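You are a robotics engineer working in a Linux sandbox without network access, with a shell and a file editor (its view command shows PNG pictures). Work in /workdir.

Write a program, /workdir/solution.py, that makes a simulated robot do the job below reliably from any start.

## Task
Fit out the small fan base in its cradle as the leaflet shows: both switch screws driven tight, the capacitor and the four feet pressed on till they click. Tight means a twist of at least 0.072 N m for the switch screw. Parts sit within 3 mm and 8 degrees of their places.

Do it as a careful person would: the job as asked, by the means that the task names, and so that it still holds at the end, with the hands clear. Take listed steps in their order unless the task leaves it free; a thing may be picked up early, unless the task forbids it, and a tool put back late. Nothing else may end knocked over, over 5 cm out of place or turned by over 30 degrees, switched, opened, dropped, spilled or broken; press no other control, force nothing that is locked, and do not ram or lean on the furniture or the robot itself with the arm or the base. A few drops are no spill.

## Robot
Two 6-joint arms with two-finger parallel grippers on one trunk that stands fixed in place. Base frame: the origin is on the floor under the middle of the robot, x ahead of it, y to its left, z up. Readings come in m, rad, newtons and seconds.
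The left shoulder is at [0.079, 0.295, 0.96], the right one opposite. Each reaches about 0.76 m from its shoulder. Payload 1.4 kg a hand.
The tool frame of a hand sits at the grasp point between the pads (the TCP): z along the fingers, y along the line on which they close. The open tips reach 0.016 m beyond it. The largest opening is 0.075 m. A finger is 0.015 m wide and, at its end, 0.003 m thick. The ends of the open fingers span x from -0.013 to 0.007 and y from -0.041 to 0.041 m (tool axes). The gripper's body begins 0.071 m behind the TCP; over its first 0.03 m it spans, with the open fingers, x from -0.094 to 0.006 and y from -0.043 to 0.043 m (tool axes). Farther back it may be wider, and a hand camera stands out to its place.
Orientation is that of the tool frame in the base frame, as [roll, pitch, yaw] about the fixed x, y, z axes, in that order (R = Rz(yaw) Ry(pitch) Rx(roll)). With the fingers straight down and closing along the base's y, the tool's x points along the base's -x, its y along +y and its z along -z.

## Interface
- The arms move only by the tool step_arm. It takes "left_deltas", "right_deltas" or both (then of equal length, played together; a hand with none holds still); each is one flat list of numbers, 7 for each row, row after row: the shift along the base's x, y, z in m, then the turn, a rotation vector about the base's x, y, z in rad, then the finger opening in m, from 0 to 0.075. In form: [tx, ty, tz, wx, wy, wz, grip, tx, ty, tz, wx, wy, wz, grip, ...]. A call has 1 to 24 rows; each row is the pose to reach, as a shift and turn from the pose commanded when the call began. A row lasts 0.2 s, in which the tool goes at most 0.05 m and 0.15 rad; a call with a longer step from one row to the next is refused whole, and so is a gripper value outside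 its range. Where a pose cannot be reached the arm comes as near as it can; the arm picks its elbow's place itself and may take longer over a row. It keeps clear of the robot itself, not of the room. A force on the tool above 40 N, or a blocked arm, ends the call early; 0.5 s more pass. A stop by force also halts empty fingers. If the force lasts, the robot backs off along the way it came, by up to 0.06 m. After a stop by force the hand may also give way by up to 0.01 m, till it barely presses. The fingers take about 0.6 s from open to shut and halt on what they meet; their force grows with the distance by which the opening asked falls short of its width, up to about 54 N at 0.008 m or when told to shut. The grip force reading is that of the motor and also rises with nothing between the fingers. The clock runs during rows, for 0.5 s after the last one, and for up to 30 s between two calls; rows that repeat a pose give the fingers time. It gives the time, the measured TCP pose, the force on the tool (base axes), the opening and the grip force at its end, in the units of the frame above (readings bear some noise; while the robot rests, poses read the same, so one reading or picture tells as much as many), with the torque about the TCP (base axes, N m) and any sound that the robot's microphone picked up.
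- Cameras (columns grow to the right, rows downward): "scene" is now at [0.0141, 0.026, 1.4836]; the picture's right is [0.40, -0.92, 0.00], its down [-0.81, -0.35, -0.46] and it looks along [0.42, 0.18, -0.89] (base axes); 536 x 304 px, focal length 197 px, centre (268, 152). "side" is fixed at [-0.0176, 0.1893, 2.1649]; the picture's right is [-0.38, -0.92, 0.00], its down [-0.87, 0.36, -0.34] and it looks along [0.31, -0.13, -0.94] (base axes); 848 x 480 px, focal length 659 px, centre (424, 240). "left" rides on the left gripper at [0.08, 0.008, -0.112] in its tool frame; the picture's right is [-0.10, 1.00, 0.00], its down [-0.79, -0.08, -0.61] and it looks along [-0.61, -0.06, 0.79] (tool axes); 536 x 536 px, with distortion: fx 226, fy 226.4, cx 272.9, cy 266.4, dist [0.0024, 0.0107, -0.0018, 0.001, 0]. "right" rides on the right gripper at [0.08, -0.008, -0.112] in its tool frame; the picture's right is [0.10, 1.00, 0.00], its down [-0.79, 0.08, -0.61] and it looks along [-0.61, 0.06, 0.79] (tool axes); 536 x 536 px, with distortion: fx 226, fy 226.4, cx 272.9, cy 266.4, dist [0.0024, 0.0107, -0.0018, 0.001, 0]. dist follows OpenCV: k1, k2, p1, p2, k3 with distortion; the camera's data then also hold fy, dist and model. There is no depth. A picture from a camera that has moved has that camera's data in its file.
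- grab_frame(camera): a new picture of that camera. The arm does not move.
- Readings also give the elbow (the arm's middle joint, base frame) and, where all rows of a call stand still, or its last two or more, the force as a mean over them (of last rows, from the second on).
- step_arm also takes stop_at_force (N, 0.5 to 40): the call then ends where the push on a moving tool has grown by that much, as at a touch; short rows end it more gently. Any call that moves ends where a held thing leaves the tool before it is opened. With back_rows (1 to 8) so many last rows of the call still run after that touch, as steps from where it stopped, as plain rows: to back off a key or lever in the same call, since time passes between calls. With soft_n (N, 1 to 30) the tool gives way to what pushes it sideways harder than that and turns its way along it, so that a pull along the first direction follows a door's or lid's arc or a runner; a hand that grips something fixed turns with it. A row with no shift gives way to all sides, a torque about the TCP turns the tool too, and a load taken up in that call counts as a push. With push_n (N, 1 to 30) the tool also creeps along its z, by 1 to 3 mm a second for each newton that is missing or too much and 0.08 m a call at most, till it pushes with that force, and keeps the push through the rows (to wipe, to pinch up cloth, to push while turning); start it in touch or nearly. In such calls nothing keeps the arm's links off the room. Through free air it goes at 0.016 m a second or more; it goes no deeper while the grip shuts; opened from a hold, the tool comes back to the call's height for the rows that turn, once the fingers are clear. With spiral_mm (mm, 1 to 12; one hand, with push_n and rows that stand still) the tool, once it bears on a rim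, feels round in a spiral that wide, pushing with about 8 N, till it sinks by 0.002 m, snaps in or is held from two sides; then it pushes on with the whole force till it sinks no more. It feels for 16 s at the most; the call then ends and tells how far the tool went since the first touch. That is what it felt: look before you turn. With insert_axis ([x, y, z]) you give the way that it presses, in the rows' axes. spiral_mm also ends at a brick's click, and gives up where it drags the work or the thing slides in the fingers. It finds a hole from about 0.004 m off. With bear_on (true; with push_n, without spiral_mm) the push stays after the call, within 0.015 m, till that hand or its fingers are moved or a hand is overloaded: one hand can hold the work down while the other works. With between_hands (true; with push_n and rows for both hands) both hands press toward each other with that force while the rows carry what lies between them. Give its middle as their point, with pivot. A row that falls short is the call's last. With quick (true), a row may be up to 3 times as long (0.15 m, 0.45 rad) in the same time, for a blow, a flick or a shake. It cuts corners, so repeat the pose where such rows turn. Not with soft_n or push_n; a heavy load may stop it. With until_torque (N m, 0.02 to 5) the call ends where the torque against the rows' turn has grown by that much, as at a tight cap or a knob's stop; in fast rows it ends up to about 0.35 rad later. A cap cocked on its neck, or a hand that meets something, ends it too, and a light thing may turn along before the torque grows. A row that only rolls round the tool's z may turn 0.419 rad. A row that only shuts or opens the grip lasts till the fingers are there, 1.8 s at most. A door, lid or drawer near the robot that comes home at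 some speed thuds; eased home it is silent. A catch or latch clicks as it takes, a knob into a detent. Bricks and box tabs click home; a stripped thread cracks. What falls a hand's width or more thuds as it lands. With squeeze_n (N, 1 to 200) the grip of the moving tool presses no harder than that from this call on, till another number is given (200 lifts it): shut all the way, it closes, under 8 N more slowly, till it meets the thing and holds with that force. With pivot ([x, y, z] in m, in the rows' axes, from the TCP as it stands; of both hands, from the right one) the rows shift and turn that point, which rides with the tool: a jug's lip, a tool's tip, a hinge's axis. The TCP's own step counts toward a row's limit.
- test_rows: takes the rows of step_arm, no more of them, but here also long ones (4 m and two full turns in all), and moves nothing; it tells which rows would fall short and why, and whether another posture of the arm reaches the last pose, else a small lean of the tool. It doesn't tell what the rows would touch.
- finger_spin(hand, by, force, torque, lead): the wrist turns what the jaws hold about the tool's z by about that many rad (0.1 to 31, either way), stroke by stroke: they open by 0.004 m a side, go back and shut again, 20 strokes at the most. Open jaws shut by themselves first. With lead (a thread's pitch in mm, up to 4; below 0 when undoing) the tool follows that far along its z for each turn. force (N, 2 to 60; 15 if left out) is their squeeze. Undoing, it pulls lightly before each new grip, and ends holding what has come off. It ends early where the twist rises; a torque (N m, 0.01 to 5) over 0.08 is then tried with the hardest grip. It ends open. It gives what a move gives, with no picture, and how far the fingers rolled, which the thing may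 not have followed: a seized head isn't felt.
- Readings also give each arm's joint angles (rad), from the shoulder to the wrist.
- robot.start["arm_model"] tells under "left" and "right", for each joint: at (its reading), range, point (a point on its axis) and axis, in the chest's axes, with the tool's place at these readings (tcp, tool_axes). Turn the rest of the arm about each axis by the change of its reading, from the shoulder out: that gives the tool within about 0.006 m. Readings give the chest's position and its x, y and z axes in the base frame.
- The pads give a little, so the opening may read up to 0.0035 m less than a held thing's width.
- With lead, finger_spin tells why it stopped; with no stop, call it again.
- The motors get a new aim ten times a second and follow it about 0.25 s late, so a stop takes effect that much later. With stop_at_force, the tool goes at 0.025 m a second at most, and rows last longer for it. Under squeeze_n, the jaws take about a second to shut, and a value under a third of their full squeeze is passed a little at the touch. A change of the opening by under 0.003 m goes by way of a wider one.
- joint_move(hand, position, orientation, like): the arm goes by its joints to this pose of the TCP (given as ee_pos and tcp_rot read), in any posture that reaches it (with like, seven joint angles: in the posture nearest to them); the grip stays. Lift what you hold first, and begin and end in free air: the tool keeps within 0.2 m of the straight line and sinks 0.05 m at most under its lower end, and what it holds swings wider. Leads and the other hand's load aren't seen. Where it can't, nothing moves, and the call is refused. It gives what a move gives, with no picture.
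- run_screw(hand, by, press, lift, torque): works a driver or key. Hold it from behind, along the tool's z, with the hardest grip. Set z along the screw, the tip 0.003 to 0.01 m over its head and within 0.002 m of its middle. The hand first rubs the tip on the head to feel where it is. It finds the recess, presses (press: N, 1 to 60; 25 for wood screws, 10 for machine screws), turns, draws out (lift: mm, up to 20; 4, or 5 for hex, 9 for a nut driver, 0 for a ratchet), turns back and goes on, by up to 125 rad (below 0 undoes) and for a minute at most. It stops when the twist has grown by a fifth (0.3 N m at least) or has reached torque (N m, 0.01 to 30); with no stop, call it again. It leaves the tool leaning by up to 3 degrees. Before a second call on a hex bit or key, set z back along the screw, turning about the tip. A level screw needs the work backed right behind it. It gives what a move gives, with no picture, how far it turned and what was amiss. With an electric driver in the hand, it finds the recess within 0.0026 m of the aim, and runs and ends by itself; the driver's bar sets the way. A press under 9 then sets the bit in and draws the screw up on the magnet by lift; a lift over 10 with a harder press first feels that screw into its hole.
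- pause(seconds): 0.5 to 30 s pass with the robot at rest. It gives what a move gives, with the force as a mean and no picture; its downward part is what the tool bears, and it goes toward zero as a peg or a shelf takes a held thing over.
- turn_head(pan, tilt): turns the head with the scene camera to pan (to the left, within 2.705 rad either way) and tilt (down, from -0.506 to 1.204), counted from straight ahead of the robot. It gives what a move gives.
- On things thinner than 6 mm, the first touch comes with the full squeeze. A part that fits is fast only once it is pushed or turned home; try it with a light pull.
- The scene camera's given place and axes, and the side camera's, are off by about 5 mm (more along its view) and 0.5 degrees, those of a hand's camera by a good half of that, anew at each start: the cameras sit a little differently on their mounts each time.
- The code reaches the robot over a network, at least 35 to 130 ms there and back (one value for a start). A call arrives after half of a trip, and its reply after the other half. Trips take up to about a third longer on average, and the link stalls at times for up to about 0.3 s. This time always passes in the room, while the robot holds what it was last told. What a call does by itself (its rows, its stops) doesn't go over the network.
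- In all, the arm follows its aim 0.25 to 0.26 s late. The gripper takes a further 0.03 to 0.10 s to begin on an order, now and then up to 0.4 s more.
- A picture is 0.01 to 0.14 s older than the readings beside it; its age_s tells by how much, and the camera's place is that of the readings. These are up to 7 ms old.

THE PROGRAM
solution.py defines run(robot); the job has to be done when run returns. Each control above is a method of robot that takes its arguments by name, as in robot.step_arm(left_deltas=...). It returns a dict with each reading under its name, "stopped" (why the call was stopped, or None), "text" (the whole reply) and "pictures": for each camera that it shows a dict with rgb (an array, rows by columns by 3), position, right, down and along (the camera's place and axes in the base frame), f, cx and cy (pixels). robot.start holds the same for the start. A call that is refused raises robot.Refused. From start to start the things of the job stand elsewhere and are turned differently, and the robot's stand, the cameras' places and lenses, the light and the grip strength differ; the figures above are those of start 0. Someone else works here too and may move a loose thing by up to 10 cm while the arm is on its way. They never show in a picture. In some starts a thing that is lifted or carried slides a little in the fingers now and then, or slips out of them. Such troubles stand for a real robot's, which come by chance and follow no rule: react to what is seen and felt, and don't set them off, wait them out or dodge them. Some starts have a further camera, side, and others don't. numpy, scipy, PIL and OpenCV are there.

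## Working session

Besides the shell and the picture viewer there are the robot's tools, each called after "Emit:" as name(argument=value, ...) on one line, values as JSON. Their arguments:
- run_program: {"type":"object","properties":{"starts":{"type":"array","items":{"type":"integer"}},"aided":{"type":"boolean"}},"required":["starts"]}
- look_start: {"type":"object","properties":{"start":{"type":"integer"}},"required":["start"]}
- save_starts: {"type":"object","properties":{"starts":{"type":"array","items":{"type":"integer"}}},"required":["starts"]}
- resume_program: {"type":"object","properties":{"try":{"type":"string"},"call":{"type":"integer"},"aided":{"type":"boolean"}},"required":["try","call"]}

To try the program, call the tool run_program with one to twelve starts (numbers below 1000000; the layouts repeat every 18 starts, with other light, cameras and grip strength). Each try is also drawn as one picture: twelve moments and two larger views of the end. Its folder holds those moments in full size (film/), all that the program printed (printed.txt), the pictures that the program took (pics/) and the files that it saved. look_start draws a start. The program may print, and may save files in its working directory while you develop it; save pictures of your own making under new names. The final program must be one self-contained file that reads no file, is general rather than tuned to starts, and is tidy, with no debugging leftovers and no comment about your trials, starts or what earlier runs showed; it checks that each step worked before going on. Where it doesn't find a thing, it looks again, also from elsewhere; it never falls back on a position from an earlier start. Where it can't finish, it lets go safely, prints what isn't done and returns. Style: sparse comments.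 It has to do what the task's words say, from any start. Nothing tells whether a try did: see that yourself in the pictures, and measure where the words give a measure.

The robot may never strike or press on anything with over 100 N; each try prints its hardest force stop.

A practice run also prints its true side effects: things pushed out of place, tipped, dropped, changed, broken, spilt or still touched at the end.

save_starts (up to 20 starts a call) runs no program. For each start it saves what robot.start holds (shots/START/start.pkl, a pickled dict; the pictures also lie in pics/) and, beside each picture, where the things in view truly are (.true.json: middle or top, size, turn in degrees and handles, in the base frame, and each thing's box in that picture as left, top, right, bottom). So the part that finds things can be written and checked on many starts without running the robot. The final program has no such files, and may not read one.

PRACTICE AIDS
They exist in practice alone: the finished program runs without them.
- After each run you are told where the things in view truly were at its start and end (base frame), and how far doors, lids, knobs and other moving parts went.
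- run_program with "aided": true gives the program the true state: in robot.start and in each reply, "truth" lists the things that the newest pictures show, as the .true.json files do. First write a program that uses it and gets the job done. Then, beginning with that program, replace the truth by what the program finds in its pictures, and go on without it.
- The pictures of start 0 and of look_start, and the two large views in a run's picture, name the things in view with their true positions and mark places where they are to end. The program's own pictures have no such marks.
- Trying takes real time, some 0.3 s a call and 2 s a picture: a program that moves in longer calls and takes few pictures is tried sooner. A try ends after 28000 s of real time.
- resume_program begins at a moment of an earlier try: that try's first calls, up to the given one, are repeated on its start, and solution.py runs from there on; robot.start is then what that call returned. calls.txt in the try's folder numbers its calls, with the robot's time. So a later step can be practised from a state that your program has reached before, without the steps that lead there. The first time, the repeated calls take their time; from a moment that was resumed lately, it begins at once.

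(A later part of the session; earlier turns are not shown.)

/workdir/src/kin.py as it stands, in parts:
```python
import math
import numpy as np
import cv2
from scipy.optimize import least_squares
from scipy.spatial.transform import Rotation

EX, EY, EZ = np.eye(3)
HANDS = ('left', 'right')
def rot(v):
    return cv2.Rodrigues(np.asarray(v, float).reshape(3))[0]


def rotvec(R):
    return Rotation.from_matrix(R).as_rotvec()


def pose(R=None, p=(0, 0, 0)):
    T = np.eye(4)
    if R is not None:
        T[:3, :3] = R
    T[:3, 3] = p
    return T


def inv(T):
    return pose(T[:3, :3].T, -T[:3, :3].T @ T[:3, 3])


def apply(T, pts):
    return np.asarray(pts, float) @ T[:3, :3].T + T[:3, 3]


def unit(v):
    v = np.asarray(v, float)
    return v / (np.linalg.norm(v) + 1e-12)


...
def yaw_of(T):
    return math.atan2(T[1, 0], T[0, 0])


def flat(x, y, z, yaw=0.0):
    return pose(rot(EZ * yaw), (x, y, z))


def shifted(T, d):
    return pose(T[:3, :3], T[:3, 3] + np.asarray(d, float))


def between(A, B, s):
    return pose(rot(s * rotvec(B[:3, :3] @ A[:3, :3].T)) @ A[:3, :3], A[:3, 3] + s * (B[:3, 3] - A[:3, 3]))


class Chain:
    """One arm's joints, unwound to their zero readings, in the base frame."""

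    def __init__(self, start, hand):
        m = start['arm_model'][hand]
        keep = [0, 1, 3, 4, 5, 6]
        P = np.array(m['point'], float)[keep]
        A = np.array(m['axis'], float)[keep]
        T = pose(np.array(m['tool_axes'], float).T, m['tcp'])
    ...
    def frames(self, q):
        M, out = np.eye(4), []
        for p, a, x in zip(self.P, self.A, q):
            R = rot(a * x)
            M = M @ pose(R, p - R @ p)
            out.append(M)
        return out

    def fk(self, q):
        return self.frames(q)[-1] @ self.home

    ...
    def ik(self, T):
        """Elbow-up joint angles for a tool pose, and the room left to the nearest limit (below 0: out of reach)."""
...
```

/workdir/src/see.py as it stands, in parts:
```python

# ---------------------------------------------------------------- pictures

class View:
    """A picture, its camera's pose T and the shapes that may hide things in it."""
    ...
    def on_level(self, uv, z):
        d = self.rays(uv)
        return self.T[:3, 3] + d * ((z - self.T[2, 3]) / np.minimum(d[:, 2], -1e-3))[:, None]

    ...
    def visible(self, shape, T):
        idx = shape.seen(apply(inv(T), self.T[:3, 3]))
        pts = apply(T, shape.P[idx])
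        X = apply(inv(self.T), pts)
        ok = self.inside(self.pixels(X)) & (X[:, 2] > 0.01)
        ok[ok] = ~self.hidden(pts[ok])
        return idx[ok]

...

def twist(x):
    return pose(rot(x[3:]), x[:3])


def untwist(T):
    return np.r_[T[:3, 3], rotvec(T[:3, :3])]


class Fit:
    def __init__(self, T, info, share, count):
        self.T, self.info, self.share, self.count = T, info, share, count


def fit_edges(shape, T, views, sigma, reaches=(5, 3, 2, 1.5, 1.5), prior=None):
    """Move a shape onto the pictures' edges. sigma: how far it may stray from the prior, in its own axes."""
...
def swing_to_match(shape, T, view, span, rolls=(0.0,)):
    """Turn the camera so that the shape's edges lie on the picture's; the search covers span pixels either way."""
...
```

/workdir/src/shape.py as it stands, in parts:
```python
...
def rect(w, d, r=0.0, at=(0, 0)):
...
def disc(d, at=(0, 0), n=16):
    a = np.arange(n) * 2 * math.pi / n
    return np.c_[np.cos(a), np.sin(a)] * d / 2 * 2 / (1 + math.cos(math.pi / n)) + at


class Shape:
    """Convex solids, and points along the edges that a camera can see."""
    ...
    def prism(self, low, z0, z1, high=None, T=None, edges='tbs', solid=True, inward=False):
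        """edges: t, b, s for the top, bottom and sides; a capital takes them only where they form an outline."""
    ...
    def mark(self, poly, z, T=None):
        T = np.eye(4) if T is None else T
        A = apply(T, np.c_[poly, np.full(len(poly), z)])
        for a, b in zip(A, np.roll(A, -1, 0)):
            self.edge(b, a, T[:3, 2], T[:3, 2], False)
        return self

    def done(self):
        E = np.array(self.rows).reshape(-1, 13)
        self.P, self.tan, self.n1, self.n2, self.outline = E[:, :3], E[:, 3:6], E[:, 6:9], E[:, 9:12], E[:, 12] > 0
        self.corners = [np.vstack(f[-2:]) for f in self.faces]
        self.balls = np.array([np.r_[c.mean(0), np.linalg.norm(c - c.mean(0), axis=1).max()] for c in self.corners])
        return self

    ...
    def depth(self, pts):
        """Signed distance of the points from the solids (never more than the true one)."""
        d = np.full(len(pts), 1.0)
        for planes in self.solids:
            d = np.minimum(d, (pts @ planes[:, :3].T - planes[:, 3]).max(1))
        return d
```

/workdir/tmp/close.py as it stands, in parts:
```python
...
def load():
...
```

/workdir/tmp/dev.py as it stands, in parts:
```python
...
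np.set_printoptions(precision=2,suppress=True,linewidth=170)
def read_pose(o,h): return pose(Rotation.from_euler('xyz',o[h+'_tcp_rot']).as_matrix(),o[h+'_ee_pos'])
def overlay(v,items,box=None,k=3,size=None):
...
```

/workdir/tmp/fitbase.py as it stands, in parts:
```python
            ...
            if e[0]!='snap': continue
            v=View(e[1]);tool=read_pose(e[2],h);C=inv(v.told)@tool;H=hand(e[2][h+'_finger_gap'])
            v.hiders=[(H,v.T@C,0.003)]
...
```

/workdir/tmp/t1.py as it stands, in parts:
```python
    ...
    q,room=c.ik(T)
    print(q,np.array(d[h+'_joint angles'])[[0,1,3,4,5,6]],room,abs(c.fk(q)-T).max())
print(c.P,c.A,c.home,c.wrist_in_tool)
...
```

```bash
cd /workdir && cat > src/parts.py <<'E'


# ---------------------------------------------------------------- the things of the job

TABLE = 0.74
FLOOR, BOSS, POST, RIM = 39.0, 53.35, 76.75, 80.0
POSTS = [(x, y) for x in (56, -56) for y in (81, -81)]


def base_shape():
    s = Shape(3.0, np.array([-0.8, 1, 1]))
    outer, inner = rect(150, 200, 24.6), rect(144.6, 194.6, 21.9)
    s.prism(outer, 36, RIM, edges='t', solid=False).prism(inner, FLOOR, RIM, edges='t', solid=False, inward=True)
    s.rows = [r for r in s.rows if r[0] < 0.06 or abs(r[1]) > 0.01]
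    for k in range(len(outer)):
        s.prism(np.array([inner[k - 1], outer[k - 1], outer[k], inner[k]]), 36, RIM, edges='')
    s.step = 2.0
    for at in POSTS:
        s.prism(disc(14, at), FLOOR, POST, edges='t').mark(disc(6.3, at, 12), POST)
    for y in (-1, 1):
        s.prism(rect(14, 23.1, 3.3, (-34, y * 56.4)), FLOOR, BOSS, edges='t').mark(disc(4.85, (-34, y * 61), 12), BOSS)
    for y in (-33, -11, 11, 33):
        s.mark(rect(20.35, 16.3, 0, (-34, y)), FLOOR)
    return s.mark(disc(23.35, (44, 0), 24), FLOOR).done()


def holes(s, d, y, z):
    return s.mark(disc(d, (0, y), 12), z).mark(disc(d, (0, -y), 12), z)


def key_shape():
    s = Shape(1.5).prism(rect(20.2, 16.2), 1.5, 12.5, edges='bs').prism(rect(23, 19), 12.5, 14.5)
    return s.prism(rect(13.7, 11.7), 14.5, 26).done()


def switch_shape():
    s = Shape(2).prism(rect(27.3, 91.5), 0.2, 15.6).prism(rect(18.2, 138, 3), 0, 3, edges='tB')
    return holes(holes(s, 5.85, 61, 3), 4.55, 50.5, 3).prism(rect(1.5, 72), 15.6, 22, edges='').done()


def weight_shape():
    return holes(Shape(2).prism(rect(34, 44, 4.2), 0, 18), 5.65, 12, 18).done()


def terminal_shape():
    s = holes(Shape(1.5).prism(rect(15.9, 32, 2.2), 0, 13.8), 4.65, 8, 13.8)
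    for at in [(x, y) for x in (-4, 4) for y in (-13, 0, 13)]:
        s.mark(disc(3.55, at, 8), 14.8)
    return s.done()


def grommet_shape():
    s = Shape(1.5).prism(rect(3.3, 13.8), 0, 14.6)
    for x in (-4.15, 4.15):
        s.prism(rect(5, 22, 0, (x, 0)), 0, 14.6)
    s.rows = [r for r in s.rows if abs(r[0]) > 0.00166 or abs(r[1]) > 0.00689]
    return s.done()


def capacitor_shape():
    s = holes(Shape(2).prism(rect(18, 64, 3.9), 0, 4), 4.6, 27, 4)
    can = disc(24, n=24)
    for side in (-1, 1):
        T = pose(rot(EX * side * math.pi / 2), (0, 0, 14.5))
        s.prism(can, 0, 20, T=T, edges='S').prism(can, 20, 21, disc(22, n=24), T=T, edges='tB')
        for y in (13.5, 16):
            first = len(s.rows)
            s.prism(disc(24.1, n=24), y - 1, y, T=T, edges='t', solid=False)
            for r in s.rows[first:]:
                r[6:9] = r[9:12]
    return s.done()


def turned(step, profile, n=24):
    """A round thing from (height, diameter) pairs."""
    s = Shape(step)
    for (z0, d0), (z1, d1) in zip(profile, profile[1:]):
        if z1 > z0:
            s.prism(disc(d0, n=n), z0, z1, disc(d1, n=n), edges='tBS' if z1 == profile[-1][0] else 'TBS')
    return s.done()


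def plate_shape():
    s = Shape(4).prism(rect(143.2, 193.1, 21), 0, 3.2, edges='TB')
    s.step = 2
    for at in POSTS:
        s.mark(disc(7.5, at, 12), 3.2)
    return s.prism(rect(12, 40), 3.2, 12.4).done()


BASE = base_shape()
FOOT = turned(1.5, [(0, 6), (11.5, 6), (11.5, 20), (21, 20), (24, 16.5)])
SCREW = turned(1, [(0, 5), (12, 5), (12, 9), (14.3, 9), (16, 7)], 16)
E
cat > src/hand.py <<'E'


# ---------------------------------------------------------------- the hand

DOWN = np.diag([-1.0, 1, -1])
# height along the tool, front and back edge of the pad, thickness
FINGER = np.array([[-60, 9.5, -61, 21], [4, 5.2, -15, 5.5], [16, 4.5, -6, 2.5]])


def finger_cut(level, y):
    _, front, back, thick = level
    cut = np.array([[front, 0], [front, thick], [back, min(thick, 4)], [back, 0]])
    return (cut + (0, abs(y)))[::1 if y > 0 else -1] * (1, 1 if y > 0 else -1)


@functools.lru_cache(None)
def hand_shape(gap):
    s = Shape(1.5).prism(rect(104, 100, 0, (-43, 0)), -210, -68, edges='')
    for y in (-gap / 2 - 1e-3, gap / 2 + 1e-3):
        s.prism(rect(104, 26, 0, (-43, y + math.copysign(12, y))), -72, -58, edges='')
        for a, b in zip(FINGER, FINGER[1:]):
            s.prism(finger_cut(a, y), a[0], b[0], finger_cut(b, y), edges='')
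    return s.done()


@functools.lru_cache(None)
def hand_balls(gap, side):
    """The hand as balls (x, y, z, radius) in the tool frame."""
    out = []
    for z in (16, 12, 8, 4, 0, -5, -10, -16, -22, -29, -36, -44, -52, -60):
        front, back, thick = (np.interp(z, FINGER[:, 0], FINGER[:, k]) for k in (1, 2, 3))
        for x in np.linspace(front, back, 3 if z > -8 else 5):
            out += [(x, k * (gap / 2 + t), z, 0) for k in (-1, 1) for t in (0, thick if x > back else min(thick, 4))]
    out += [(x, y, -80, 10) for x in (-84, -58, -30, -2) for y in np.linspace(-1, 1, 5) * max(33, gap / 2 + 15)]
    out += [(-44, 0, -120, 36), (-44, 0, -160, 42), (-44, 0, -200, 45), (86, 8 * side, -120, 18)]
    out += [(x, x / 10 * side, -103 - x / 5, 8) for x in (15, 30, 45, 60)]
    return np.array(out, float) * MM
E
cat > src/arm.py <<'E'


# ---------------------------------------------------------------- the arms

FRICTION = np.array([9, 30, 18, 16, 16, 12]) * 1e-3
SHAKE = FRICTION * (1, 1, -1, 1, 1, 1)
OPEN = 0.075


class Trouble(Exception):
    pass


def gravity_torque(chain, F):
    tau = np.zeros(6)
    at = np.array([apply(M, p) for M, p in zip(F, chain.P)])
    ax = np.array([M[:3, :3] @ a for M, a in zip(F, chain.A)])
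    masses = ((1, chain.P[1] + (0, 0, 0.13), 1.47), (2, chain.P[2] + (-0.05, 0, 0.12), 0.98), (3, chain.P[3] + (0, 0, 0.04), 0.47),
              (4, chain.wrist, 0.4), (5, apply(chain.home, (-0.04, 0, -0.09)), 0.6))
    for i, p, m in masses:
        lever = apply(F[i], p) - at[:i + 1]
        tau[:i + 1] += 9.81 * m * (ax[:i + 1, 1] * lever[:, 0] - ax[:i + 1, 0] * lever[:, 1])
    return tau


class Arm:
    # errors: joint zeros, sag, gear play, the shoulder's place, the camera's place (6 each)
    USUAL = np.r_[[0] * 6, 0, 0.5, 1.5, 3.5, 3.5, 0, -2.6, -1.8, -0.5, -0.8, -2, -1.4, [0] * 12] * 1e-3
    SPREAD = np.r_[8, 12, 12, 50, 25, 45, 0.1, 0.5, 1, 2, 4, 0.1, 0.4, [0.8] * 5, 2, 2, 2, 2, 2, 0.1, 3, 3, 3, 5, 5, 5] * 1e-3

    def __init__(self, robot, name):
        self.robot, self.name, self.chain = robot, name, Chain(robot.start, name)
        self.side, self.root = self.chain.side, self.chain.P[0]
        self.note(robot.start)
        self.lens = inv(self.chain.fk(self.q)) @ View(robot.start['pictures'][name]).told
        self.errors, self.sure = self.USUAL.copy(), None
        self.sent, self.aim, self.grip = self.chain.fk(self.q), self.q, min(self.gap, OPEN)
        self.play, self.bias, self.load = np.zeros(6), np.zeros(6), None

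    def note(self, reply):
        R = Rotation.from_euler('xyz', reply[self.name + '_tcp_rot']).as_matrix()
        self.q = self.chain.ik(pose(R, reply[self.name + '_ee_pos']))[0]
        self.gap, self.reply = reply[self.name + '_finger_gap'], reply

    # where the hand truly is

    def links(self, q, play, tau=None):
        e = self.errors
        tau = gravity_torque(self.chain, self.chain.frames(q)) if tau is None else tau
        stand = pose(None, self.root) @ twist(e[18:24]) @ pose(None, -self.root)
        return stand, q + e[:6] + e[6:12] * tau + e[12:18] * play

    def tool(self, q=None):
        stand, true = self.links(self.q, self.play) if q is None else self.links(q, 0)
        return stand @ self.chain.fk(true)

    def mount(self):
        return self.lens @ twist(self.errors[24:])

    def solve(self, T):
        """The readings at which the tool is at T, and the room left."""
        e = self.errors
        true, room = self.chain.ik(pose(None, self.root) @ inv(twist(e[18:24])) @ pose(None, -self.root) @ T)
        if room < -0.2:
            return true, room
        q = 2 * true - self.links(true, 0)[1]
        return q, min((q - self.chain.lo - FRICTION).min(), (self.chain.hi - FRICTION - q).min(), q[2] - 0.45, room)

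    def balls(self, gap=None):
        hand = hand_balls(round((self.grip if gap is None else gap) / MM), self.side)
        return hand if self.load is None else np.vstack([hand, self.load.balls()])

    # moving

    def send(self, aims, grip=None, **options):
        """One row for each of these motor aims, and more where a step would be too long."""
        self.grip = self.grip if grip is None else float(np.clip(grip, 0, OPEN))
        far = 2.8 if options.get('quick') else 0.95
        poses, last = [], self.sent
        for q in aims:
            T = self.chain.fk(np.clip(q, self.chain.lo + 0.003, self.chain.hi - 0.003))
            d = untwist(inv(last) @ T)
            n = max(1, math.ceil(max(np.linalg.norm(d[:3]) / 0.05, np.linalg.norm(d[3:]) / 0.15) / far))
            poses += [between(last, T, k / n) for k in range(1, n + 1)]
            last = T
        text = ''
        while poses:
            rows = [np.r_[T[:3, 3] - self.sent[:3, 3], rotvec(T[:3, :3] @ self.sent[:3, :3].T), self.grip] for T in poses[:24]]
            n = next((i for i, r in enumerate(rows) if np.linalg.norm(r[3:6]) > 2.8), len(rows))
            self.note(self.robot.step_arm(**{self.name + '_deltas': np.ravel(rows[:n]).tolist()}, **options))
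            self.sent, poses, text = poses[n - 1], poses[n:], text + self.reply['text']
            if self.reply['stopped']:
                break
        self.aim = aims[-1]
        return text

    def follow(self, path, grip=None, pace=1.0, rest=1):
        """Along the joint path, with the friction made up for."""
        aims, at = [], self.q
        for q in path:
            d = untwist(inv(self.chain.fk(at)) @ self.chain.fk(q))
            n = max(1, math.ceil(max(np.linalg.norm(d[:3]) / 0.04, np.linalg.norm(d[3:]) / 0.125, abs(q - at).max() / 0.16) / pace))
            for k in range(1, n + 1):
                self.play = np.clip(self.play + (q - at) / n / 0.003, -1, 1)
                aims.append(at + (q - at) * k / n + self.bias + 0.9 * FRICTION * self.play)
            at = q
        self.send(aims + aims[-1:] * rest, grip)
        return not self.reply['stopped'] and (abs(self.q - at) < 1.5 * FRICTION + 0.02).all()

    def shake(self, path, strength, grip=None):
        """Along the joint path while the motors rock to and fro, which frees the joints from their friction."""
        n = len(strength)
        knots = np.linspace(0, n - 1, len(path))
        middle = np.array([np.interp(np.arange(n), knots, column) for column in np.array(path).T]).T + self.bias
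        aims = [q + SHAKE * s * (-1) ** i for i, (q, s) in enumerate(zip(middle, strength)) for _ in (0, 1)]
        self.play = np.zeros(6)
        return self.send(aims + [middle[-1]], grip, quick=True)

    def settle(self, T, within=0.001, tries=2, grip=None):
        q = self.solve(T)[0]
        for _ in range(tries):
            self.shake([q], np.linspace(1.4, 0.8, 9), grip)
            off = np.linalg.norm((self.tool() - T)[:3, 3])
            self.bias += np.clip(q - self.q, -0.012, 0.012) * 0.7
            if off < within:
                break
        return off

    def fingers(self, grip, **options):
        return self.send([self.aim] * 2, grip, **options)

    def anchor(self):
        """Make the commanded pose known again."""
        T = self.chain.fk(self.q)
        like = list(self.reply[self.name + '_joint angles'])
        turn = Rotation.from_matrix(T[:3, :3]).as_euler('xyz').tolist()
        try:
            self.note(self.robot.joint_move(hand=self.name, position=T[:3, 3].tolist(), orientation=turn, like=like))
        except self.robot.Refused:
            pass
        self.sent, self.aim = T, self.chain.ik(T)[0]

    def picture(self):
        view = View(self.robot.grab_frame(camera=self.name)['pictures'][self.name])
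        view.arm, view.q, view.play, view.gap = self, self.q, self.play, self.gap
        self.aim_view(view)
        return view

    def aim_view(self, view):
        stand, true = self.links(view.q, view.play)
        view.tool = stand @ self.chain.fk(true)
        view.T = view.tool @ self.mount()
        view.hiders = [(hand_shape(round(view.gap / MM)), view.tool, 0.0012)]


class Rig:
    """Learns the arms' errors and the base's place from every picture that shows the base."""

    def __init__(self, arms, base):
        self.arms, self.base, self.sightings = arms, base, []

    def add(self, view, fit):
        tau = gravity_torque(view.arm.chain, view.arm.chain.frames(view.q))
        blur = 4 * np.linalg.inv(fit.info + np.eye(6) * 1e2) + np.diag([0.25e-3] * 3 + [0.6e-3] * 3) ** 2
        self.sightings.append((view.arm, view.q, view.play, tau, inv(view.T) @ fit.T, blur))
        for _ in range(3 if len(self.sightings) < 16 else 1):
            self.improve()

    def improve(self):
        H, b = np.diag(np.r_[[Arm.SPREAD[k % 30] ** -2 for k in range(60)], 1e2, 1e2, 1e1]), np.zeros(63)
        for i, arm in enumerate(self.arms):
            own = slice(30 * i, 30 * i + 30)
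            b[own] = (arm.USUAL - arm.errors) / arm.SPREAD ** 2
            if arm.sure is not None:
                lens = slice(30 * i + 24, 30 * i + 30)
                H[lens, lens] += arm.sure[1]
                b[lens] += arm.sure[1] @ (arm.sure[0] - arm.errors[24:])
        back = inv(self.base)
        for arm, q, play, tau, seen, blur in self.sightings:
            stand, true = arm.links(q, play, tau)
            F = [back @ stand @ M for M in arm.chain.frames(true)]
            camera = F[-1] @ arm.chain.home @ arm.mount()
            ax = np.array([M[:3, :3] @ a for M, a in zip(F, arm.chain.A)])
            joints = np.c_[np.cross([apply(M, p) for M, p in zip(F, arm.chain.P)], ax), ax].T
            J, k = np.zeros((6, 63)), 30 * self.arms.index(arm)
            J[:, k:k + 30] = np.hstack([joints, joints * tau, joints * play, adjoint(back @ pose(None, arm.root)), adjoint(camera)])
            J[:, 60:] = -np.eye(6)[:, [0, 1, 5]]
            r = untwist(camera @ seen)
            W = np.linalg.inv(blur + joints @ joints.T * 1e-3 ** 2)
            if sum(s[0] is arm for s in self.sightings) > 3:
                W = W / max(1, r @ W @ r / 20) ** 0.8
            H += J.T @ W @ J
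            b -= J.T @ W @ r
        x = np.linalg.solve(H, b)
        for i, arm in enumerate(self.arms):
            arm.errors = arm.errors + x[30 * i:30 * i + 30]
        self.base = self.base @ flat(x[60], x[61], 0, x[62])
E
python - <<'E'
s=open('/workdir/src/kin.py').read()
s=s.replace("import math\n","import functools\nimport math\n\n").replace("from scipy.optimize import least_squares\n","")
s=s.replace("class Chain:",'''def twist(x):
    return pose(rot(x[3:]), x[:3])


def untwist(T):
    return np.r_[T[:3, 3], rotvec(T[:3, :3])]


def adjoint(T):
    R = T[:3, :3]
    return np.block([[R, np.cross(T[:3, 3], R.T).T], [np.zeros((3, 3)), R]])


class Chain:''')
s=s.replace("""    return cv2.Rodrigues(np.asarray(v, float).reshape(3))[0]
""","""    return cv2.Rodrigues(np.array(v, float))[0]
""")
open('/workdir/src/kin.py','w').write(s)
s=open('/workdir/src/see.py').read()
a=s.index('def twist');b=s.index('class Fit')
open('/workdir/src/see.py','w').write(s[:a]+s[b:])
E
python - <<'E'
import pickle,json
s=pickle.load(open('/workdir/shots/3/start.pkl','rb'));print(s.keys(),s['pictures'].keys())
E
grep -o "head pan.*" -r /workdir/runs/007_start3/calls.txt | head -2; head -5 /workdir/runs/007_start3/calls.txt | cut -c1-200; ls /workdir/runs/007_start3/pics | head -8; df -h /workdir | tail -1
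```

```text
dict_keys(['stopped', 'text', 't', 'left_ee_pos', 'left_tcp_rot', 'left_wrist_force', 'left_ft_torque', 'left_finger_gap', 'left_grasp_force', 'left_joint angles', 'left_elbow', 'right_ee_pos', 'right_tcp_rot', 'right_wrist_force', 'right_ft_torque', 'right_finger_gap', 'right_grasp_force', 'right_joint angles', 'right_elbow', 'chest position', 'chest axes', 'head pan, tilt', 'pictures', 'arm_model']) dict_keys(['scene', 'right', 'left', 'side'])
1 1.0 s step_arm
2 3.2 s step_arm
3 4.2 s step_arm
4 6.6 s step_arm
5 9.4 s step_arm
000_left.json
000_left.png
000_right.json
000_right.png
000_scene.json
000_scene.png
000_side.json
000_side.png
/dev/vda        252G  2.2G   80G   3% /
```

```bash
cd /workdir && cat > src/world.py <<'E'


# ---------------------------------------------------------------- the bench

TRUNK = Shape().prism(rect(300, 400, 0, (-20, 0)), 0, 1600, edges='')
for _y in (-300, 300):
    TRUNK.prism(disc(130, (60, _y), 8), 800, 1010, edges='')
TRUNK.done()
LEAFLET = Shape().prism(rect(300, 520, 0, (310, 0)), 0, 260, rect(120, 520, 0, (400, 0)), edges='').done()


class Thing:
    def __init__(self, name, shape, T=None):
        self.name, self.shape, self.T = name, shape, T


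class Bench:
    """What is known to stand where, and the ways round it."""

    def __init__(self, robot):
        self.robot = robot
        self.arms = [Arm(robot, name) for name in HANDS]
        self.rig, self.things, self.ceiling = None, [], TABLE + 0.16
        self.rng = np.random.default_rng(0)

    @property
    def base(self):
        return self.rig.base

    def solids(self):
        fixed = [(BASE, self.base), (LEAFLET, self.base)] if self.rig else []
        return fixed + [(t.shape, t.T) for t in self.things if t.T is not None]

    def room(self, arm, tools, balls=None, but=None):
        """For each of the tool's poses the least distance of the hand from everything else."""
        tools, balls = np.reshape(tools, (-1, 4, 4)), arm.balls() if balls is None else balls
        pts = (balls[:, :3] @ tools[:, :3, :3].transpose(0, 2, 1) + tools[:, None, :3, 3]).reshape(-1, 3)
        r = np.tile(balls[:, 3], len(tools))
        d = pts[:, 2] - self.ceiling
        for shape, T in self.solids() + [(TRUNK, np.eye(4))]:
            if but is None or T is not but.T:
                near = np.nonzero(np.linalg.norm(pts - apply(T, shape.ball[:3]), axis=1) < shape.ball[3] + r + 0.04)[0]
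                if len(near):
                    d[near] = np.minimum(d[near], shape.depth(apply(inv(T), pts[near])))
        other = self.arms[arm is self.arms[0]]
        F = other.chain.frames(other.q)
        forearm = np.linspace(apply(F[2], other.chain.P[2]), apply(F[3], other.chain.P[3]), 6)
        hand = other.balls()
        obstacles = np.r_[np.c_[apply(other.tool(), hand[:, :3]), hand[:, 3]], np.c_[forearm, np.full(6, 0.05)]]
        near = np.nonzero(np.linalg.norm(pts - obstacles[:, :3].mean(0), axis=1) < 0.35)[0]
        if len(near):
            d[near] = np.minimum(d[near], (cdist(pts[near], obstacles[:, :3]) - obstacles[:, 3]).min(1))
        return (d - r).reshape(len(tools), -1).min(1)

    def free(self, arm, a, b, margin):
        n = int(abs(b - a).max() / 0.06) + 3
        s = np.linspace(0, 1, n)
        room = self.room(arm, [arm.tool(a + k * (b - a)) for k in s])
        way = np.linalg.norm((arm.tool(a) - arm.tool(b))[:3, 3]) + 0.1 * abs(b - a).max()
        needed = np.minimum(margin, np.minimum(room[0] + 0.3 * way * s, room[-1] + 0.3 * way * (1 - s)) - 0.002)
        return (room >= needed).all()

    def raised(self, arm, q, rise):
        T = arm.tool(q)
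        inward = unit(np.r_[arm.root[:2] - T[:2, 3], 0])
        for pull in (0, 0.15, 0.3, 0.6):
            up, room = arm.solve(shifted(T, (EZ + inward * pull) * rise))
            if room > 0:
                return up
        return q

    def route(self, arm, goal, margin=0.025):
        rises = sorted(((a, b) for a in (0, 0.04, 0.08, 0.14) for b in (0, 0.04, 0.08, 0.14)), key=sum)
        for hub in (False, True):
            for a, b in rises:
                way = [self.raised(arm, arm.q, a)] * (a > 0) + [self.raised(arm, goal, b)] * (b > 0) + [goal]
                if hub:
                    middle = (arm.q + goal) / 2
                    way.insert(int(a > 0), np.r_[middle[0], 0.25, 1.3, 1.3, middle[4:]])
                if all(self.free(arm, p, q, margin) for p, q in zip([arm.q] + way, way)):
                    return way
        return None

    def travel(self, arm, goal, grip=None):
        for _ in range(3):
            way = self.route(arm, goal)
            if way is None:
                raise Trouble('no free way for the %s arm' % arm.name)
            if arm.follow(way, grip):
                return
            arm.anchor()
        raise Trouble('the %s arm does not get where it is sent' % arm.name)

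    def park(self, arm):
        self.travel(arm, arm.solve(pose(rot(EZ * arm.side) @ DOWN, arm.root + (0.13, 0.2 * arm.side, 0.14)))[0])

    # looking

    def outlooks(self, arm, target, distance, spin=None, tilt=None):
        """Postures from which the arm's camera sees the point, the best first."""
        u = self.rng.uniform
        heading = math.atan2(*(target - arm.root)[1::-1])
        found = []
        for _ in range(500):
            turn = u(-2.2, 2.2) if spin is None else spin + u(-0.3, 0.3)
            lean = u(-0.2, 0.8) if tilt is None else tilt + u(-0.15, 0.15)
            R = rot(EZ * heading) @ rot(-EY * lean) @ rot(EZ * turn) @ DOWN
            aside = u(-0.4, 0.4)
            ray, far = R @ unit([u(-0.42, -0.12), aside, 1]), distance * u(1, 1.35) ** 2
            q, room = arm.solve(pose(R, target - ray * far - R @ arm.lens[:3, 3]))
            if room > 0.03 and ray[2] < -0.35:
                found.append((far / distance / -ray[2] + aside ** 2 + 0.08 * abs(q - arm.q).max(), q, target - ray * far))
        for _, q, eye in sorted(found, key=lambda f: f[0]):
            if self.room(arm, arm.tool(q))[0] > 0.03:
                yield q, eye

    def look_at(self, arm, target, distance, **how):
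        for q, _ in self.outlooks(arm, np.asarray(target), distance, **how):
            if self.route(arm, q) is not None:
                self.travel(arm, q)
                return self.look(arm)
        return None

    def dress(self, view):
        view.arm.aim_view(view)
        view.hiders += [(t.shape, t.T, 0.0008) for t in self.things if t.T is not None]
        if view.arm.load:
            view.hiders.append((view.arm.load.thing.shape, view.tool @ view.arm.load.T, 0.001))

    def look(self, arm):
        """Take a picture; view.base is where the base stands in it, if it shows."""
        view = arm.picture()
        self.dress(view)
        view.base, view.share = None, 0.0
        if len(view.visible(BASE, self.base)) > 150:
            known = sum(s[0] is arm for s in self.rig.sightings) > 3
            fit = fit_edges(BASE, self.base, [view], [0.006] * 3 + [0.02] * 3, (5, 4, 3, 2, 1.5, 1.5)) if known else None
            if fit is None or fit.share < 0.6:
                guess = view.T @ inv(swing_to_match(BASE, self.base, view, 42, (-0.1, -0.05, 0, 0.05, 0.1))) @ self.base
                other = fit_edges(BASE, guess, [view], [0.02] * 3 + [0.1] * 3, (10, 8, 6, 5, 4, 3, 2, 2, 1.5, 1.5))
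                fit = other if fit is None or other.share > fit.share + 0.1 else fit
            view.share = fit.share
            if fit.share > 0.5:
                seen = inv(view.T) @ fit.T
                self.rig.add(view, fit)
                self.dress(view)
                view.base, view.info = view.T @ seen, fit.info
        return view

    def find_base(self):
        pan, tilt = self.robot.start['head pan, tilt']
        for turn in (0, 0.4, -0.4, 0.8, -0.8):
            self.robot.turn_head(pan=pan + turn, tilt=tilt)
            view = View(self.robot.grab_frame(camera='scene')['pictures']['scene'])
            hsv = cv2.cvtColor(view.rgb, cv2.COLOR_RGB2HSV)
            teal = (abs(hsv[..., 0] - 92.0) < 9) & (hsv[..., 1] > 90) & (hsv[..., 2] > 30)
            outlines = cv2.findContours(teal.astype(np.uint8), cv2.RETR_EXTERNAL, cv2.CHAIN_APPROX_NONE)[0]
            for outline in sorted(outlines, key=cv2.contourArea, reverse=True)[:3]:
                middle, size, angle = cv2.minAreaRect(view.on_level(outline[:, 0], TABLE + 0.075)[:, :2].astype(np.float32))
                if 0.13 < min(size) < 0.2 and 0.18 < max(size) < 0.25:
                    yaw = math.radians(angle + 90 * (size[0] > size[1]))
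                    yaw += math.pi * (np.dot(middle, (math.cos(yaw), math.sin(yaw))) < 0)
                    self.rig = Rig(self.arms, flat(*middle, TABLE, yaw))
                    return
        raise Trouble('the fan base is not in sight')
E
python - <<'E'
s=open('/workdir/src/kin.py').read()
s=s.replace("from scipy.spatial.transform","from scipy.spatial.distance import cdist\nfrom scipy.spatial.transform")
open('/workdir/src/kin.py','w').write(s)
s=open('/workdir/src/shape.py').read()
s=s.replace("""        self.balls = np.array([np.r_[c.mean(0), np.linalg.norm(c - c.mean(0), axis=1).max()] for c in self.corners])
""","""        self.hull = np.vstack(self.corners)
        balls = [np.r_[(c.max(0) + c.min(0)) / 2, np.linalg.norm(c - (c.max(0) + c.min(0)) / 2, axis=1).max()] for c in self.corners + [self.hull]]
        self.balls, self.ball = np.array(balls[:-1]), balls[-1]
""")
open('/workdir/src/shape.py','w').write(s)
E
cat > src/devlog.py <<'E'


import pickle, time, traceback, os
np.set_printoptions(precision=2, suppress=True, linewidth=200)
class Spy:
    def __init__(s, robot):
        s._r = robot; s.start = robot.start; s.Refused = robot.Refused; s.calls = []; s.n = 0; s.t = 0
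    def __getattr__(s, k):
        f = getattr(s._r, k)
        def g(**kw):
            s.n += 1
            o = f(**kw); s.t = o.get('t', s.t)
            if o.get('truth') is not None: s.truth = o['truth']
            s.calls.append((k, kw, {a: ({c: {x: y for x, y in p.items() if x != 'rgb'} for c, p in b.items()} if a == 'pictures' else b) for a, b in o.items()}))
            for p in (o.get('pictures') or {}).values(): p['call'] = s.n
            return o
        return g
def extra(text):
    return ' | '.join(l for l in text.split('\n') if l and not l.startswith(('left', 'right', 'chest', 'head', 't:')))
E
cat > tmp/e.py <<'E'
def run(robot):
    robot=Spy(robot);W=Bench(robot);log=[];t0=time.process_time()
    def keep(tag,v):
        if v is None: print('none',tag);return
        log.append(dict(tag=tag,call=robot.n,arm=v.arm.name,q=v.q,play=v.play,gap=v.gap,share=getattr(v,'share',0),truth=getattr(robot,'truth',None)))
    try:
        for A in W.arms:
            A.anchor();W.park(A)
        W.find_base();rough=W.base.copy()
        for A in W.arms:
            centre=lambda:apply(W.base,(0,0,0.06))
            for spin,tilt,g in ((0,0.2,0.075),(1.3,0.2,0.05),(-1.3,0.2,0.03),(0,0.7,0.075)):
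                A.grip=g;keep('base',W.look_at(A,centre(),0.24,spin=spin,tilt=tilt))
            for p in ([(-0.16,0.22),(-0.17,0),(0.12,0.06),(0,0.28),(0.12,-0.12)] if A.side>0 else [(-0.17,-0.12),(-0.14,-0.32),(0.06,-0.3),(0.1,-0.14)]):
                keep('survey',W.look_at(A,apply(W.base,(*p,0)),0.24))
            if A.side>0: keep('leaflet',W.look_at(A,apply(W.base,(0.2,0,0.1)),0.25,spin=0,tilt=0.7))
            W.park(A)
        print('base',W.base[:2,3]*1e3,math.degrees(yaw_of(W.base)),'rough',rough[:2,3]*1e3,np.array([l['share'] for l in log]),robot.t,round(time.process_time()-t0),sum(c[0]=='joint_move' for c in robot.calls))
    except Exception: traceback.print_exc()
    pickle.dump(dict(log=log,calls=robot.calls,start={k:v for k,v in robot.start.items()},errors=[a.errors for a in W.arms],base=W.base),open('log.pkl','wb'))
E
cat > build.sh <<'E'
#!/bin/bash
cd /workdir; cat src/{kin,shape,see,parts,hand,arm,world}.py $(ls src/{find,plan,job}.py 2>/dev/null) "$@" > solution.py; python -c "import ast;ast.parse(open('solution.py').read())"
E
chmod +x build.sh; ./build.sh src/devlog.py tmp/e.py
cat > tmp/mock.py <<'E'
import pickle,sys,time
exec(open('/workdir/solution.py').read())
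class Mock:
    Refused=RuntimeError
    def __init__(s,st):
        s.start=pickle.load(open(f'/workdir/shots/{st}/start.pkl','rb'));s.o=dict(s.start);s.c={h:Chain(s.start,h) for h in HANDS};s.rows=0
        s.T={h:pose(Rotation.from_euler('xyz',s.o[h+'_tcp_rot']).as_matrix(),s.o[h+'_ee_pos']) for h in HANDS}
    def out(s):
        for h in HANDS: s.o[h+'_ee_pos']=s.T[h][:3,3];s.o[h+'_tcp_rot']=Rotation.from_matrix(s.T[h][:3,:3]).as_euler('xyz')
        return dict(s.o,pictures={})
    def step_arm(s,quick=False,**kw):
        for h in HANDS:
            if h+'_deltas' in kw:
                R=np.reshape(kw[h+'_deltas'],(-1,7));assert len(R)<=24;s.rows+=len(R);r=R[-1];s.T[h]=pose(rot(r[3:6])@s.T[h][:3,:3],s.T[h][:3,3]+r[:3]);s.o[h+'_finger_gap']=r[6];s.o['t']+=0.5+0.2*len(R)
        return s.out()
    def joint_move(s,**kw): return s.out()
    def turn_head(s,**kw): return s.out()
    def grab_frame(s,camera): return dict(pictures={camera:dict(s.start['pictures'][camera])},text='',stopped=None)
if __name__=='__main__':
    os.chdir('/tmp')
    for st in sys.argv[1:]: run(Mock(int(st)))
E
time python tmp/mock.py 3 9 5 2>&1 | tail -30
```

```text
Traceback (most recent call last):
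  File "<string>", line 906, in run
  File "<string>", line 809, in park
  File "<string>", line 806, in travel
Trouble: the left arm does not get where it is sent
Traceback (most recent call last):
  File "/workdir/tmp/mock.py", line 21, in <module>
    for st in sys.argv[1:]: run(Mock(int(st)))
                            ~~~^^^^^^^^^^^^^^^
  File "<string>", line 918, in run
  File "<string>", line 742, in base
AttributeError: 'NoneType' object has no attribute 'base'
real	0m0.533s
user	0m0.644s
sys	0m0.070s
```

```bash
cd /workdir && python - <<'E'
s=open('/workdir/src/world.py').read()
s=s.replace("self.travel(arm, arm.solve(pose(rot(EZ * arm.side) @ DOWN, arm.root + (0.13, 0.2 * arm.side, 0.14)))[0])","self.travel(arm, np.array([-0.95 * arm.side, -0.1, 1.55, 1.2, math.pi / 2, 0]))")
open('/workdir/src/world.py','w').write(s)
E
./build.sh src/devlog.py tmp/e.py; time python tmp/mock.py 3 9 5 2>&1 | tail -30; python - <<'E'
exec(open('/workdir/tmp/mock.py').read().split("if __name__")[0])
W=Bench(Mock(3));A=W.arms[0];print(A.tool(np.array([-0.95, -0.1, 1.55, 1.2, math.pi / 2, 0])))
E
```

```text
Traceback (most recent call last):
  File "<string>", line 907, in run
  File "<string>", line 879, in find_base
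Trouble: the fan base is not in sight
Traceback (most recent call last):
  File "/workdir/tmp/mock.py", line 21, in <module>
    for st in sys.argv[1:]: run(Mock(int(st)))
                            ~~~^^^^^^^^^^^^^^^
  File "<string>", line 918, in run
  File "<string>", line 742, in base
AttributeError: 'NoneType' object has no attribute 'base'
[[-0.52 -0.81  0.27  0.24]
 [-0.72  0.58  0.38  0.55]
 [-0.46 -0.   -0.89  1.08]
 [ 0.    0.    0.    1.  ]]
real	0m0.877s
user	0m0.897s
sys	0m0.091s
```

```bash
cd /workdir && cat > tmp/t.py <<'E'
exec(open('/workdir/tmp/mock.py').read().split("if __name__")[0])
ok=[]
for st in range(18):
    W=Bench(Mock(st))
    try: W.find_base();print(st,W.base[:2,3]*1e3,round(math.degrees(yaw_of(W.base))),end='; ');ok.append(st)
    except Trouble: print(st,'no',end='; ')
os.chdir('/tmp');print()
for st in ok[:2]: run(Mock(st))
E
time python tmp/t.py
```

```text
0 [558.68 137.83] 0; 1 [555.46 141.14] 2; 2 [434.73 411.38] 45; 3 no; 4 no; 5 [602.64  39.32] 1; 6 [509.16 180.67] -1; 7 [603.04 138.94] 3; 8 [557.   139.22] 2; 9 [364.82 502.57] 45; 10 no; 11 [506.86 181.56] 2; 12 no; 13 [600.79 148.01] 1; 14 no; 15 [562.57 136.53] 1; 16 [504.14  35.64] -2; 17 [549.84  36.71] 3; 
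none base
base [558.68 137.83] -0.23248291015627254 rough [558.68 137.83] [0.08 0.04 0.08 0.1  0.15 0.07 0.12 0.19 0.08 0.   0.1  0.09 0.06 0.09 0.14 0.22 0.18] 66.0 11 2Traceback (most recent call last):
  File "<string>", line 906, in run
  File "<string>", line 809, in park
  File "<string>", line 802, in travel
Trouble: no free way for the right arm
Traceback (most recent call last):
  File "/workdir/tmp/t.py", line 8, in <module>
    for st in ok[:2]: run(Mock(st))
                      ~~~^^^^^^^^^^
  File "<string>", line 918, in run
  File "<string>", line 742, in base
AttributeError: 'NoneType' object has no attribute 'base'

real	0m12.564s
user	0m11.650s
sys	0m0.971s
```

```bash
cd /workdir && cat > tmp/t.py <<'E'
exec(open('/workdir/tmp/mock.py').read().split("if __name__")[0])
for st in range(18):
    W=Bench(Mock(st))
    for A in W.arms:
        g=np.array([-0.95*A.side, -0.1, 1.55, 1.2, math.pi / 2, 0]);r=W.route(A,g)
        if r is None or st==1: print(st,A.name,A.tool()[:3,3],A.q,g,W.room(A,[A.tool(A.q+k*(g-A.q)) for k in np.linspace(0,1,8)])*1e3,r and len(r))
E
time python tmp/t.py
```

```text
1 left [0.34 0.24 0.99] [0.18 0.24 1.49 1.4  1.59 0.18] [-0.95 -0.1   1.55  1.2   1.57  0.  ] [ 76.74  87.43  98.   108.3  104.29 106.5  110.63 114.83] 1
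1 right [ 0.27 -0.03  0.99] [0.82 0.39 1.29 1.45 1.57 0.8 ] [ 0.95 -0.1   1.55  1.2   1.57  0.  ] [35.94 26.69 19.76 15.19 12.89 12.75 14.57 18.08] None
2 right [0.27 0.01 0.99] [0.88 0.53 1.09 1.52 1.56 0.86] [ 0.95 -0.1   1.55  1.2   1.57  0.  ] [36.5  27.48 20.6  15.94 13.48 13.13 14.75 18.11] None
4 right [ 0.26 -0.09  0.99] [0.73 0.2  1.55 1.39 1.57 0.71] [ 0.95 -0.1   1.55  1.2   1.57  0.  ] [24.18 17.32 12.62 10.06  9.52 10.84 13.78 18.09] None
6 right [ 0.27 -0.06  0.99] [0.78 0.3  1.41 1.42 1.58 0.76] [ 0.95 -0.1   1.55  1.2   1.57  0.  ] [32.15 23.59 17.35 13.41 11.7  12.07 14.29 18.11] None
8 right [ 0.26 -0.08  0.99] [0.74 0.22 1.52 1.4  1.59 0.72] [ 0.95 -0.1   1.55  1.2   1.57  0.  ] [26.74 19.4  14.25 11.26 10.34 11.33 14.01 18.11] None
11 right [ 0.27 -0.05  0.99] [0.78 0.32 1.39 1.43 1.56 0.77] [ 0.95 -0.1   1.55  1.2   1.57  0.  ] [33.02 24.15 17.69 13.6  11.81 12.14 14.37 18.22] None
13 right [ 0.27 -0.04  0.99] [0.8  0.35 1.36 1.44 1.57 0.78] [ 0.95 -0.1   1.55  1.2   1.57  0.  ] [33.36 24.55 18.09 13.95 12.07 12.31 14.44 18.22] None
14 right [ 0.27 -0.04  0.99] [0.79 0.34 1.37 1.43 1.56 0.77] [ 0.95 -0.1   1.55  1.2   1.57  0.  ] [32.85 24.06 17.63 13.56 11.75 12.06 14.27 18.11] None
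real	0m5.454s
user	0m5.447s
sys	0m0.113s
```

```bash
cd /workdir && sed -i 's/np.array(\[-0.95 \* arm.side, -0.1/np.array([0.95 * arm.side * arm.chain.A[0, 2], -0.1/' src/world.py && ./build.sh src/devlog.py tmp/e.py && python tmp/mock.py 1 2 5
```

```text
none base
base [555.46 141.14] 2.158760786056518 rough [555.46 141.14] [0.06 0.1  0.08 0.12 0.18 0.07 0.15 0.14 0.1  0.   0.07 0.11 0.08 0.19 0.   0.   0.27] 69.49999999999999 10 2
none base
none base
none base
none survey
none survey
base [434.73 411.38] 44.99951171875001 rough [434.73 411.38] [0.13 0.18 0.12 0.14 0.2  0.11 0.14 0.23 0.09 0.   0.06 0.12 0.17] 56.100000000000016 9 2
none base
base [602.64  39.32] 1.0522273778915407 rough [602.64  39.32] [0.1  0.06 0.03 0.11 0.14 0.11 0.09 0.   0.1  0.1  0.07 0.04 0.05 0.16 0.   0.   0.08] 76.30000000000001 10 2
```

```bash
cd /workdir && sed -i 's/distance \* u(1, 1.35) \*\* 2/distance \/ u(0.4, 1)/' src/world.py && ./build.sh src/devlog.py tmp/e.py && python tmp/mock.py 2 5
```

```text
none base
none base
none base
base [434.73 411.38] 44.99951171875001 rough [434.73 411.38] [0.1  0.14 0.11 0.14 0.18 0.06 0.14 0.27 0.11 0.   0.1  0.07 0.   0.   0.13] 68.60000000000001 9 2
none base
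base [602.64  39.32] 1.0522273778915407 rough [602.64  39.32] [0.05 0.05 0.13 0.09 0.37 0.12 0.13 0.21 0.07 0.09 0.04 0.07 0.12 0.05 0.19 0.23 0.15] 73.60000000000002 12 2
```

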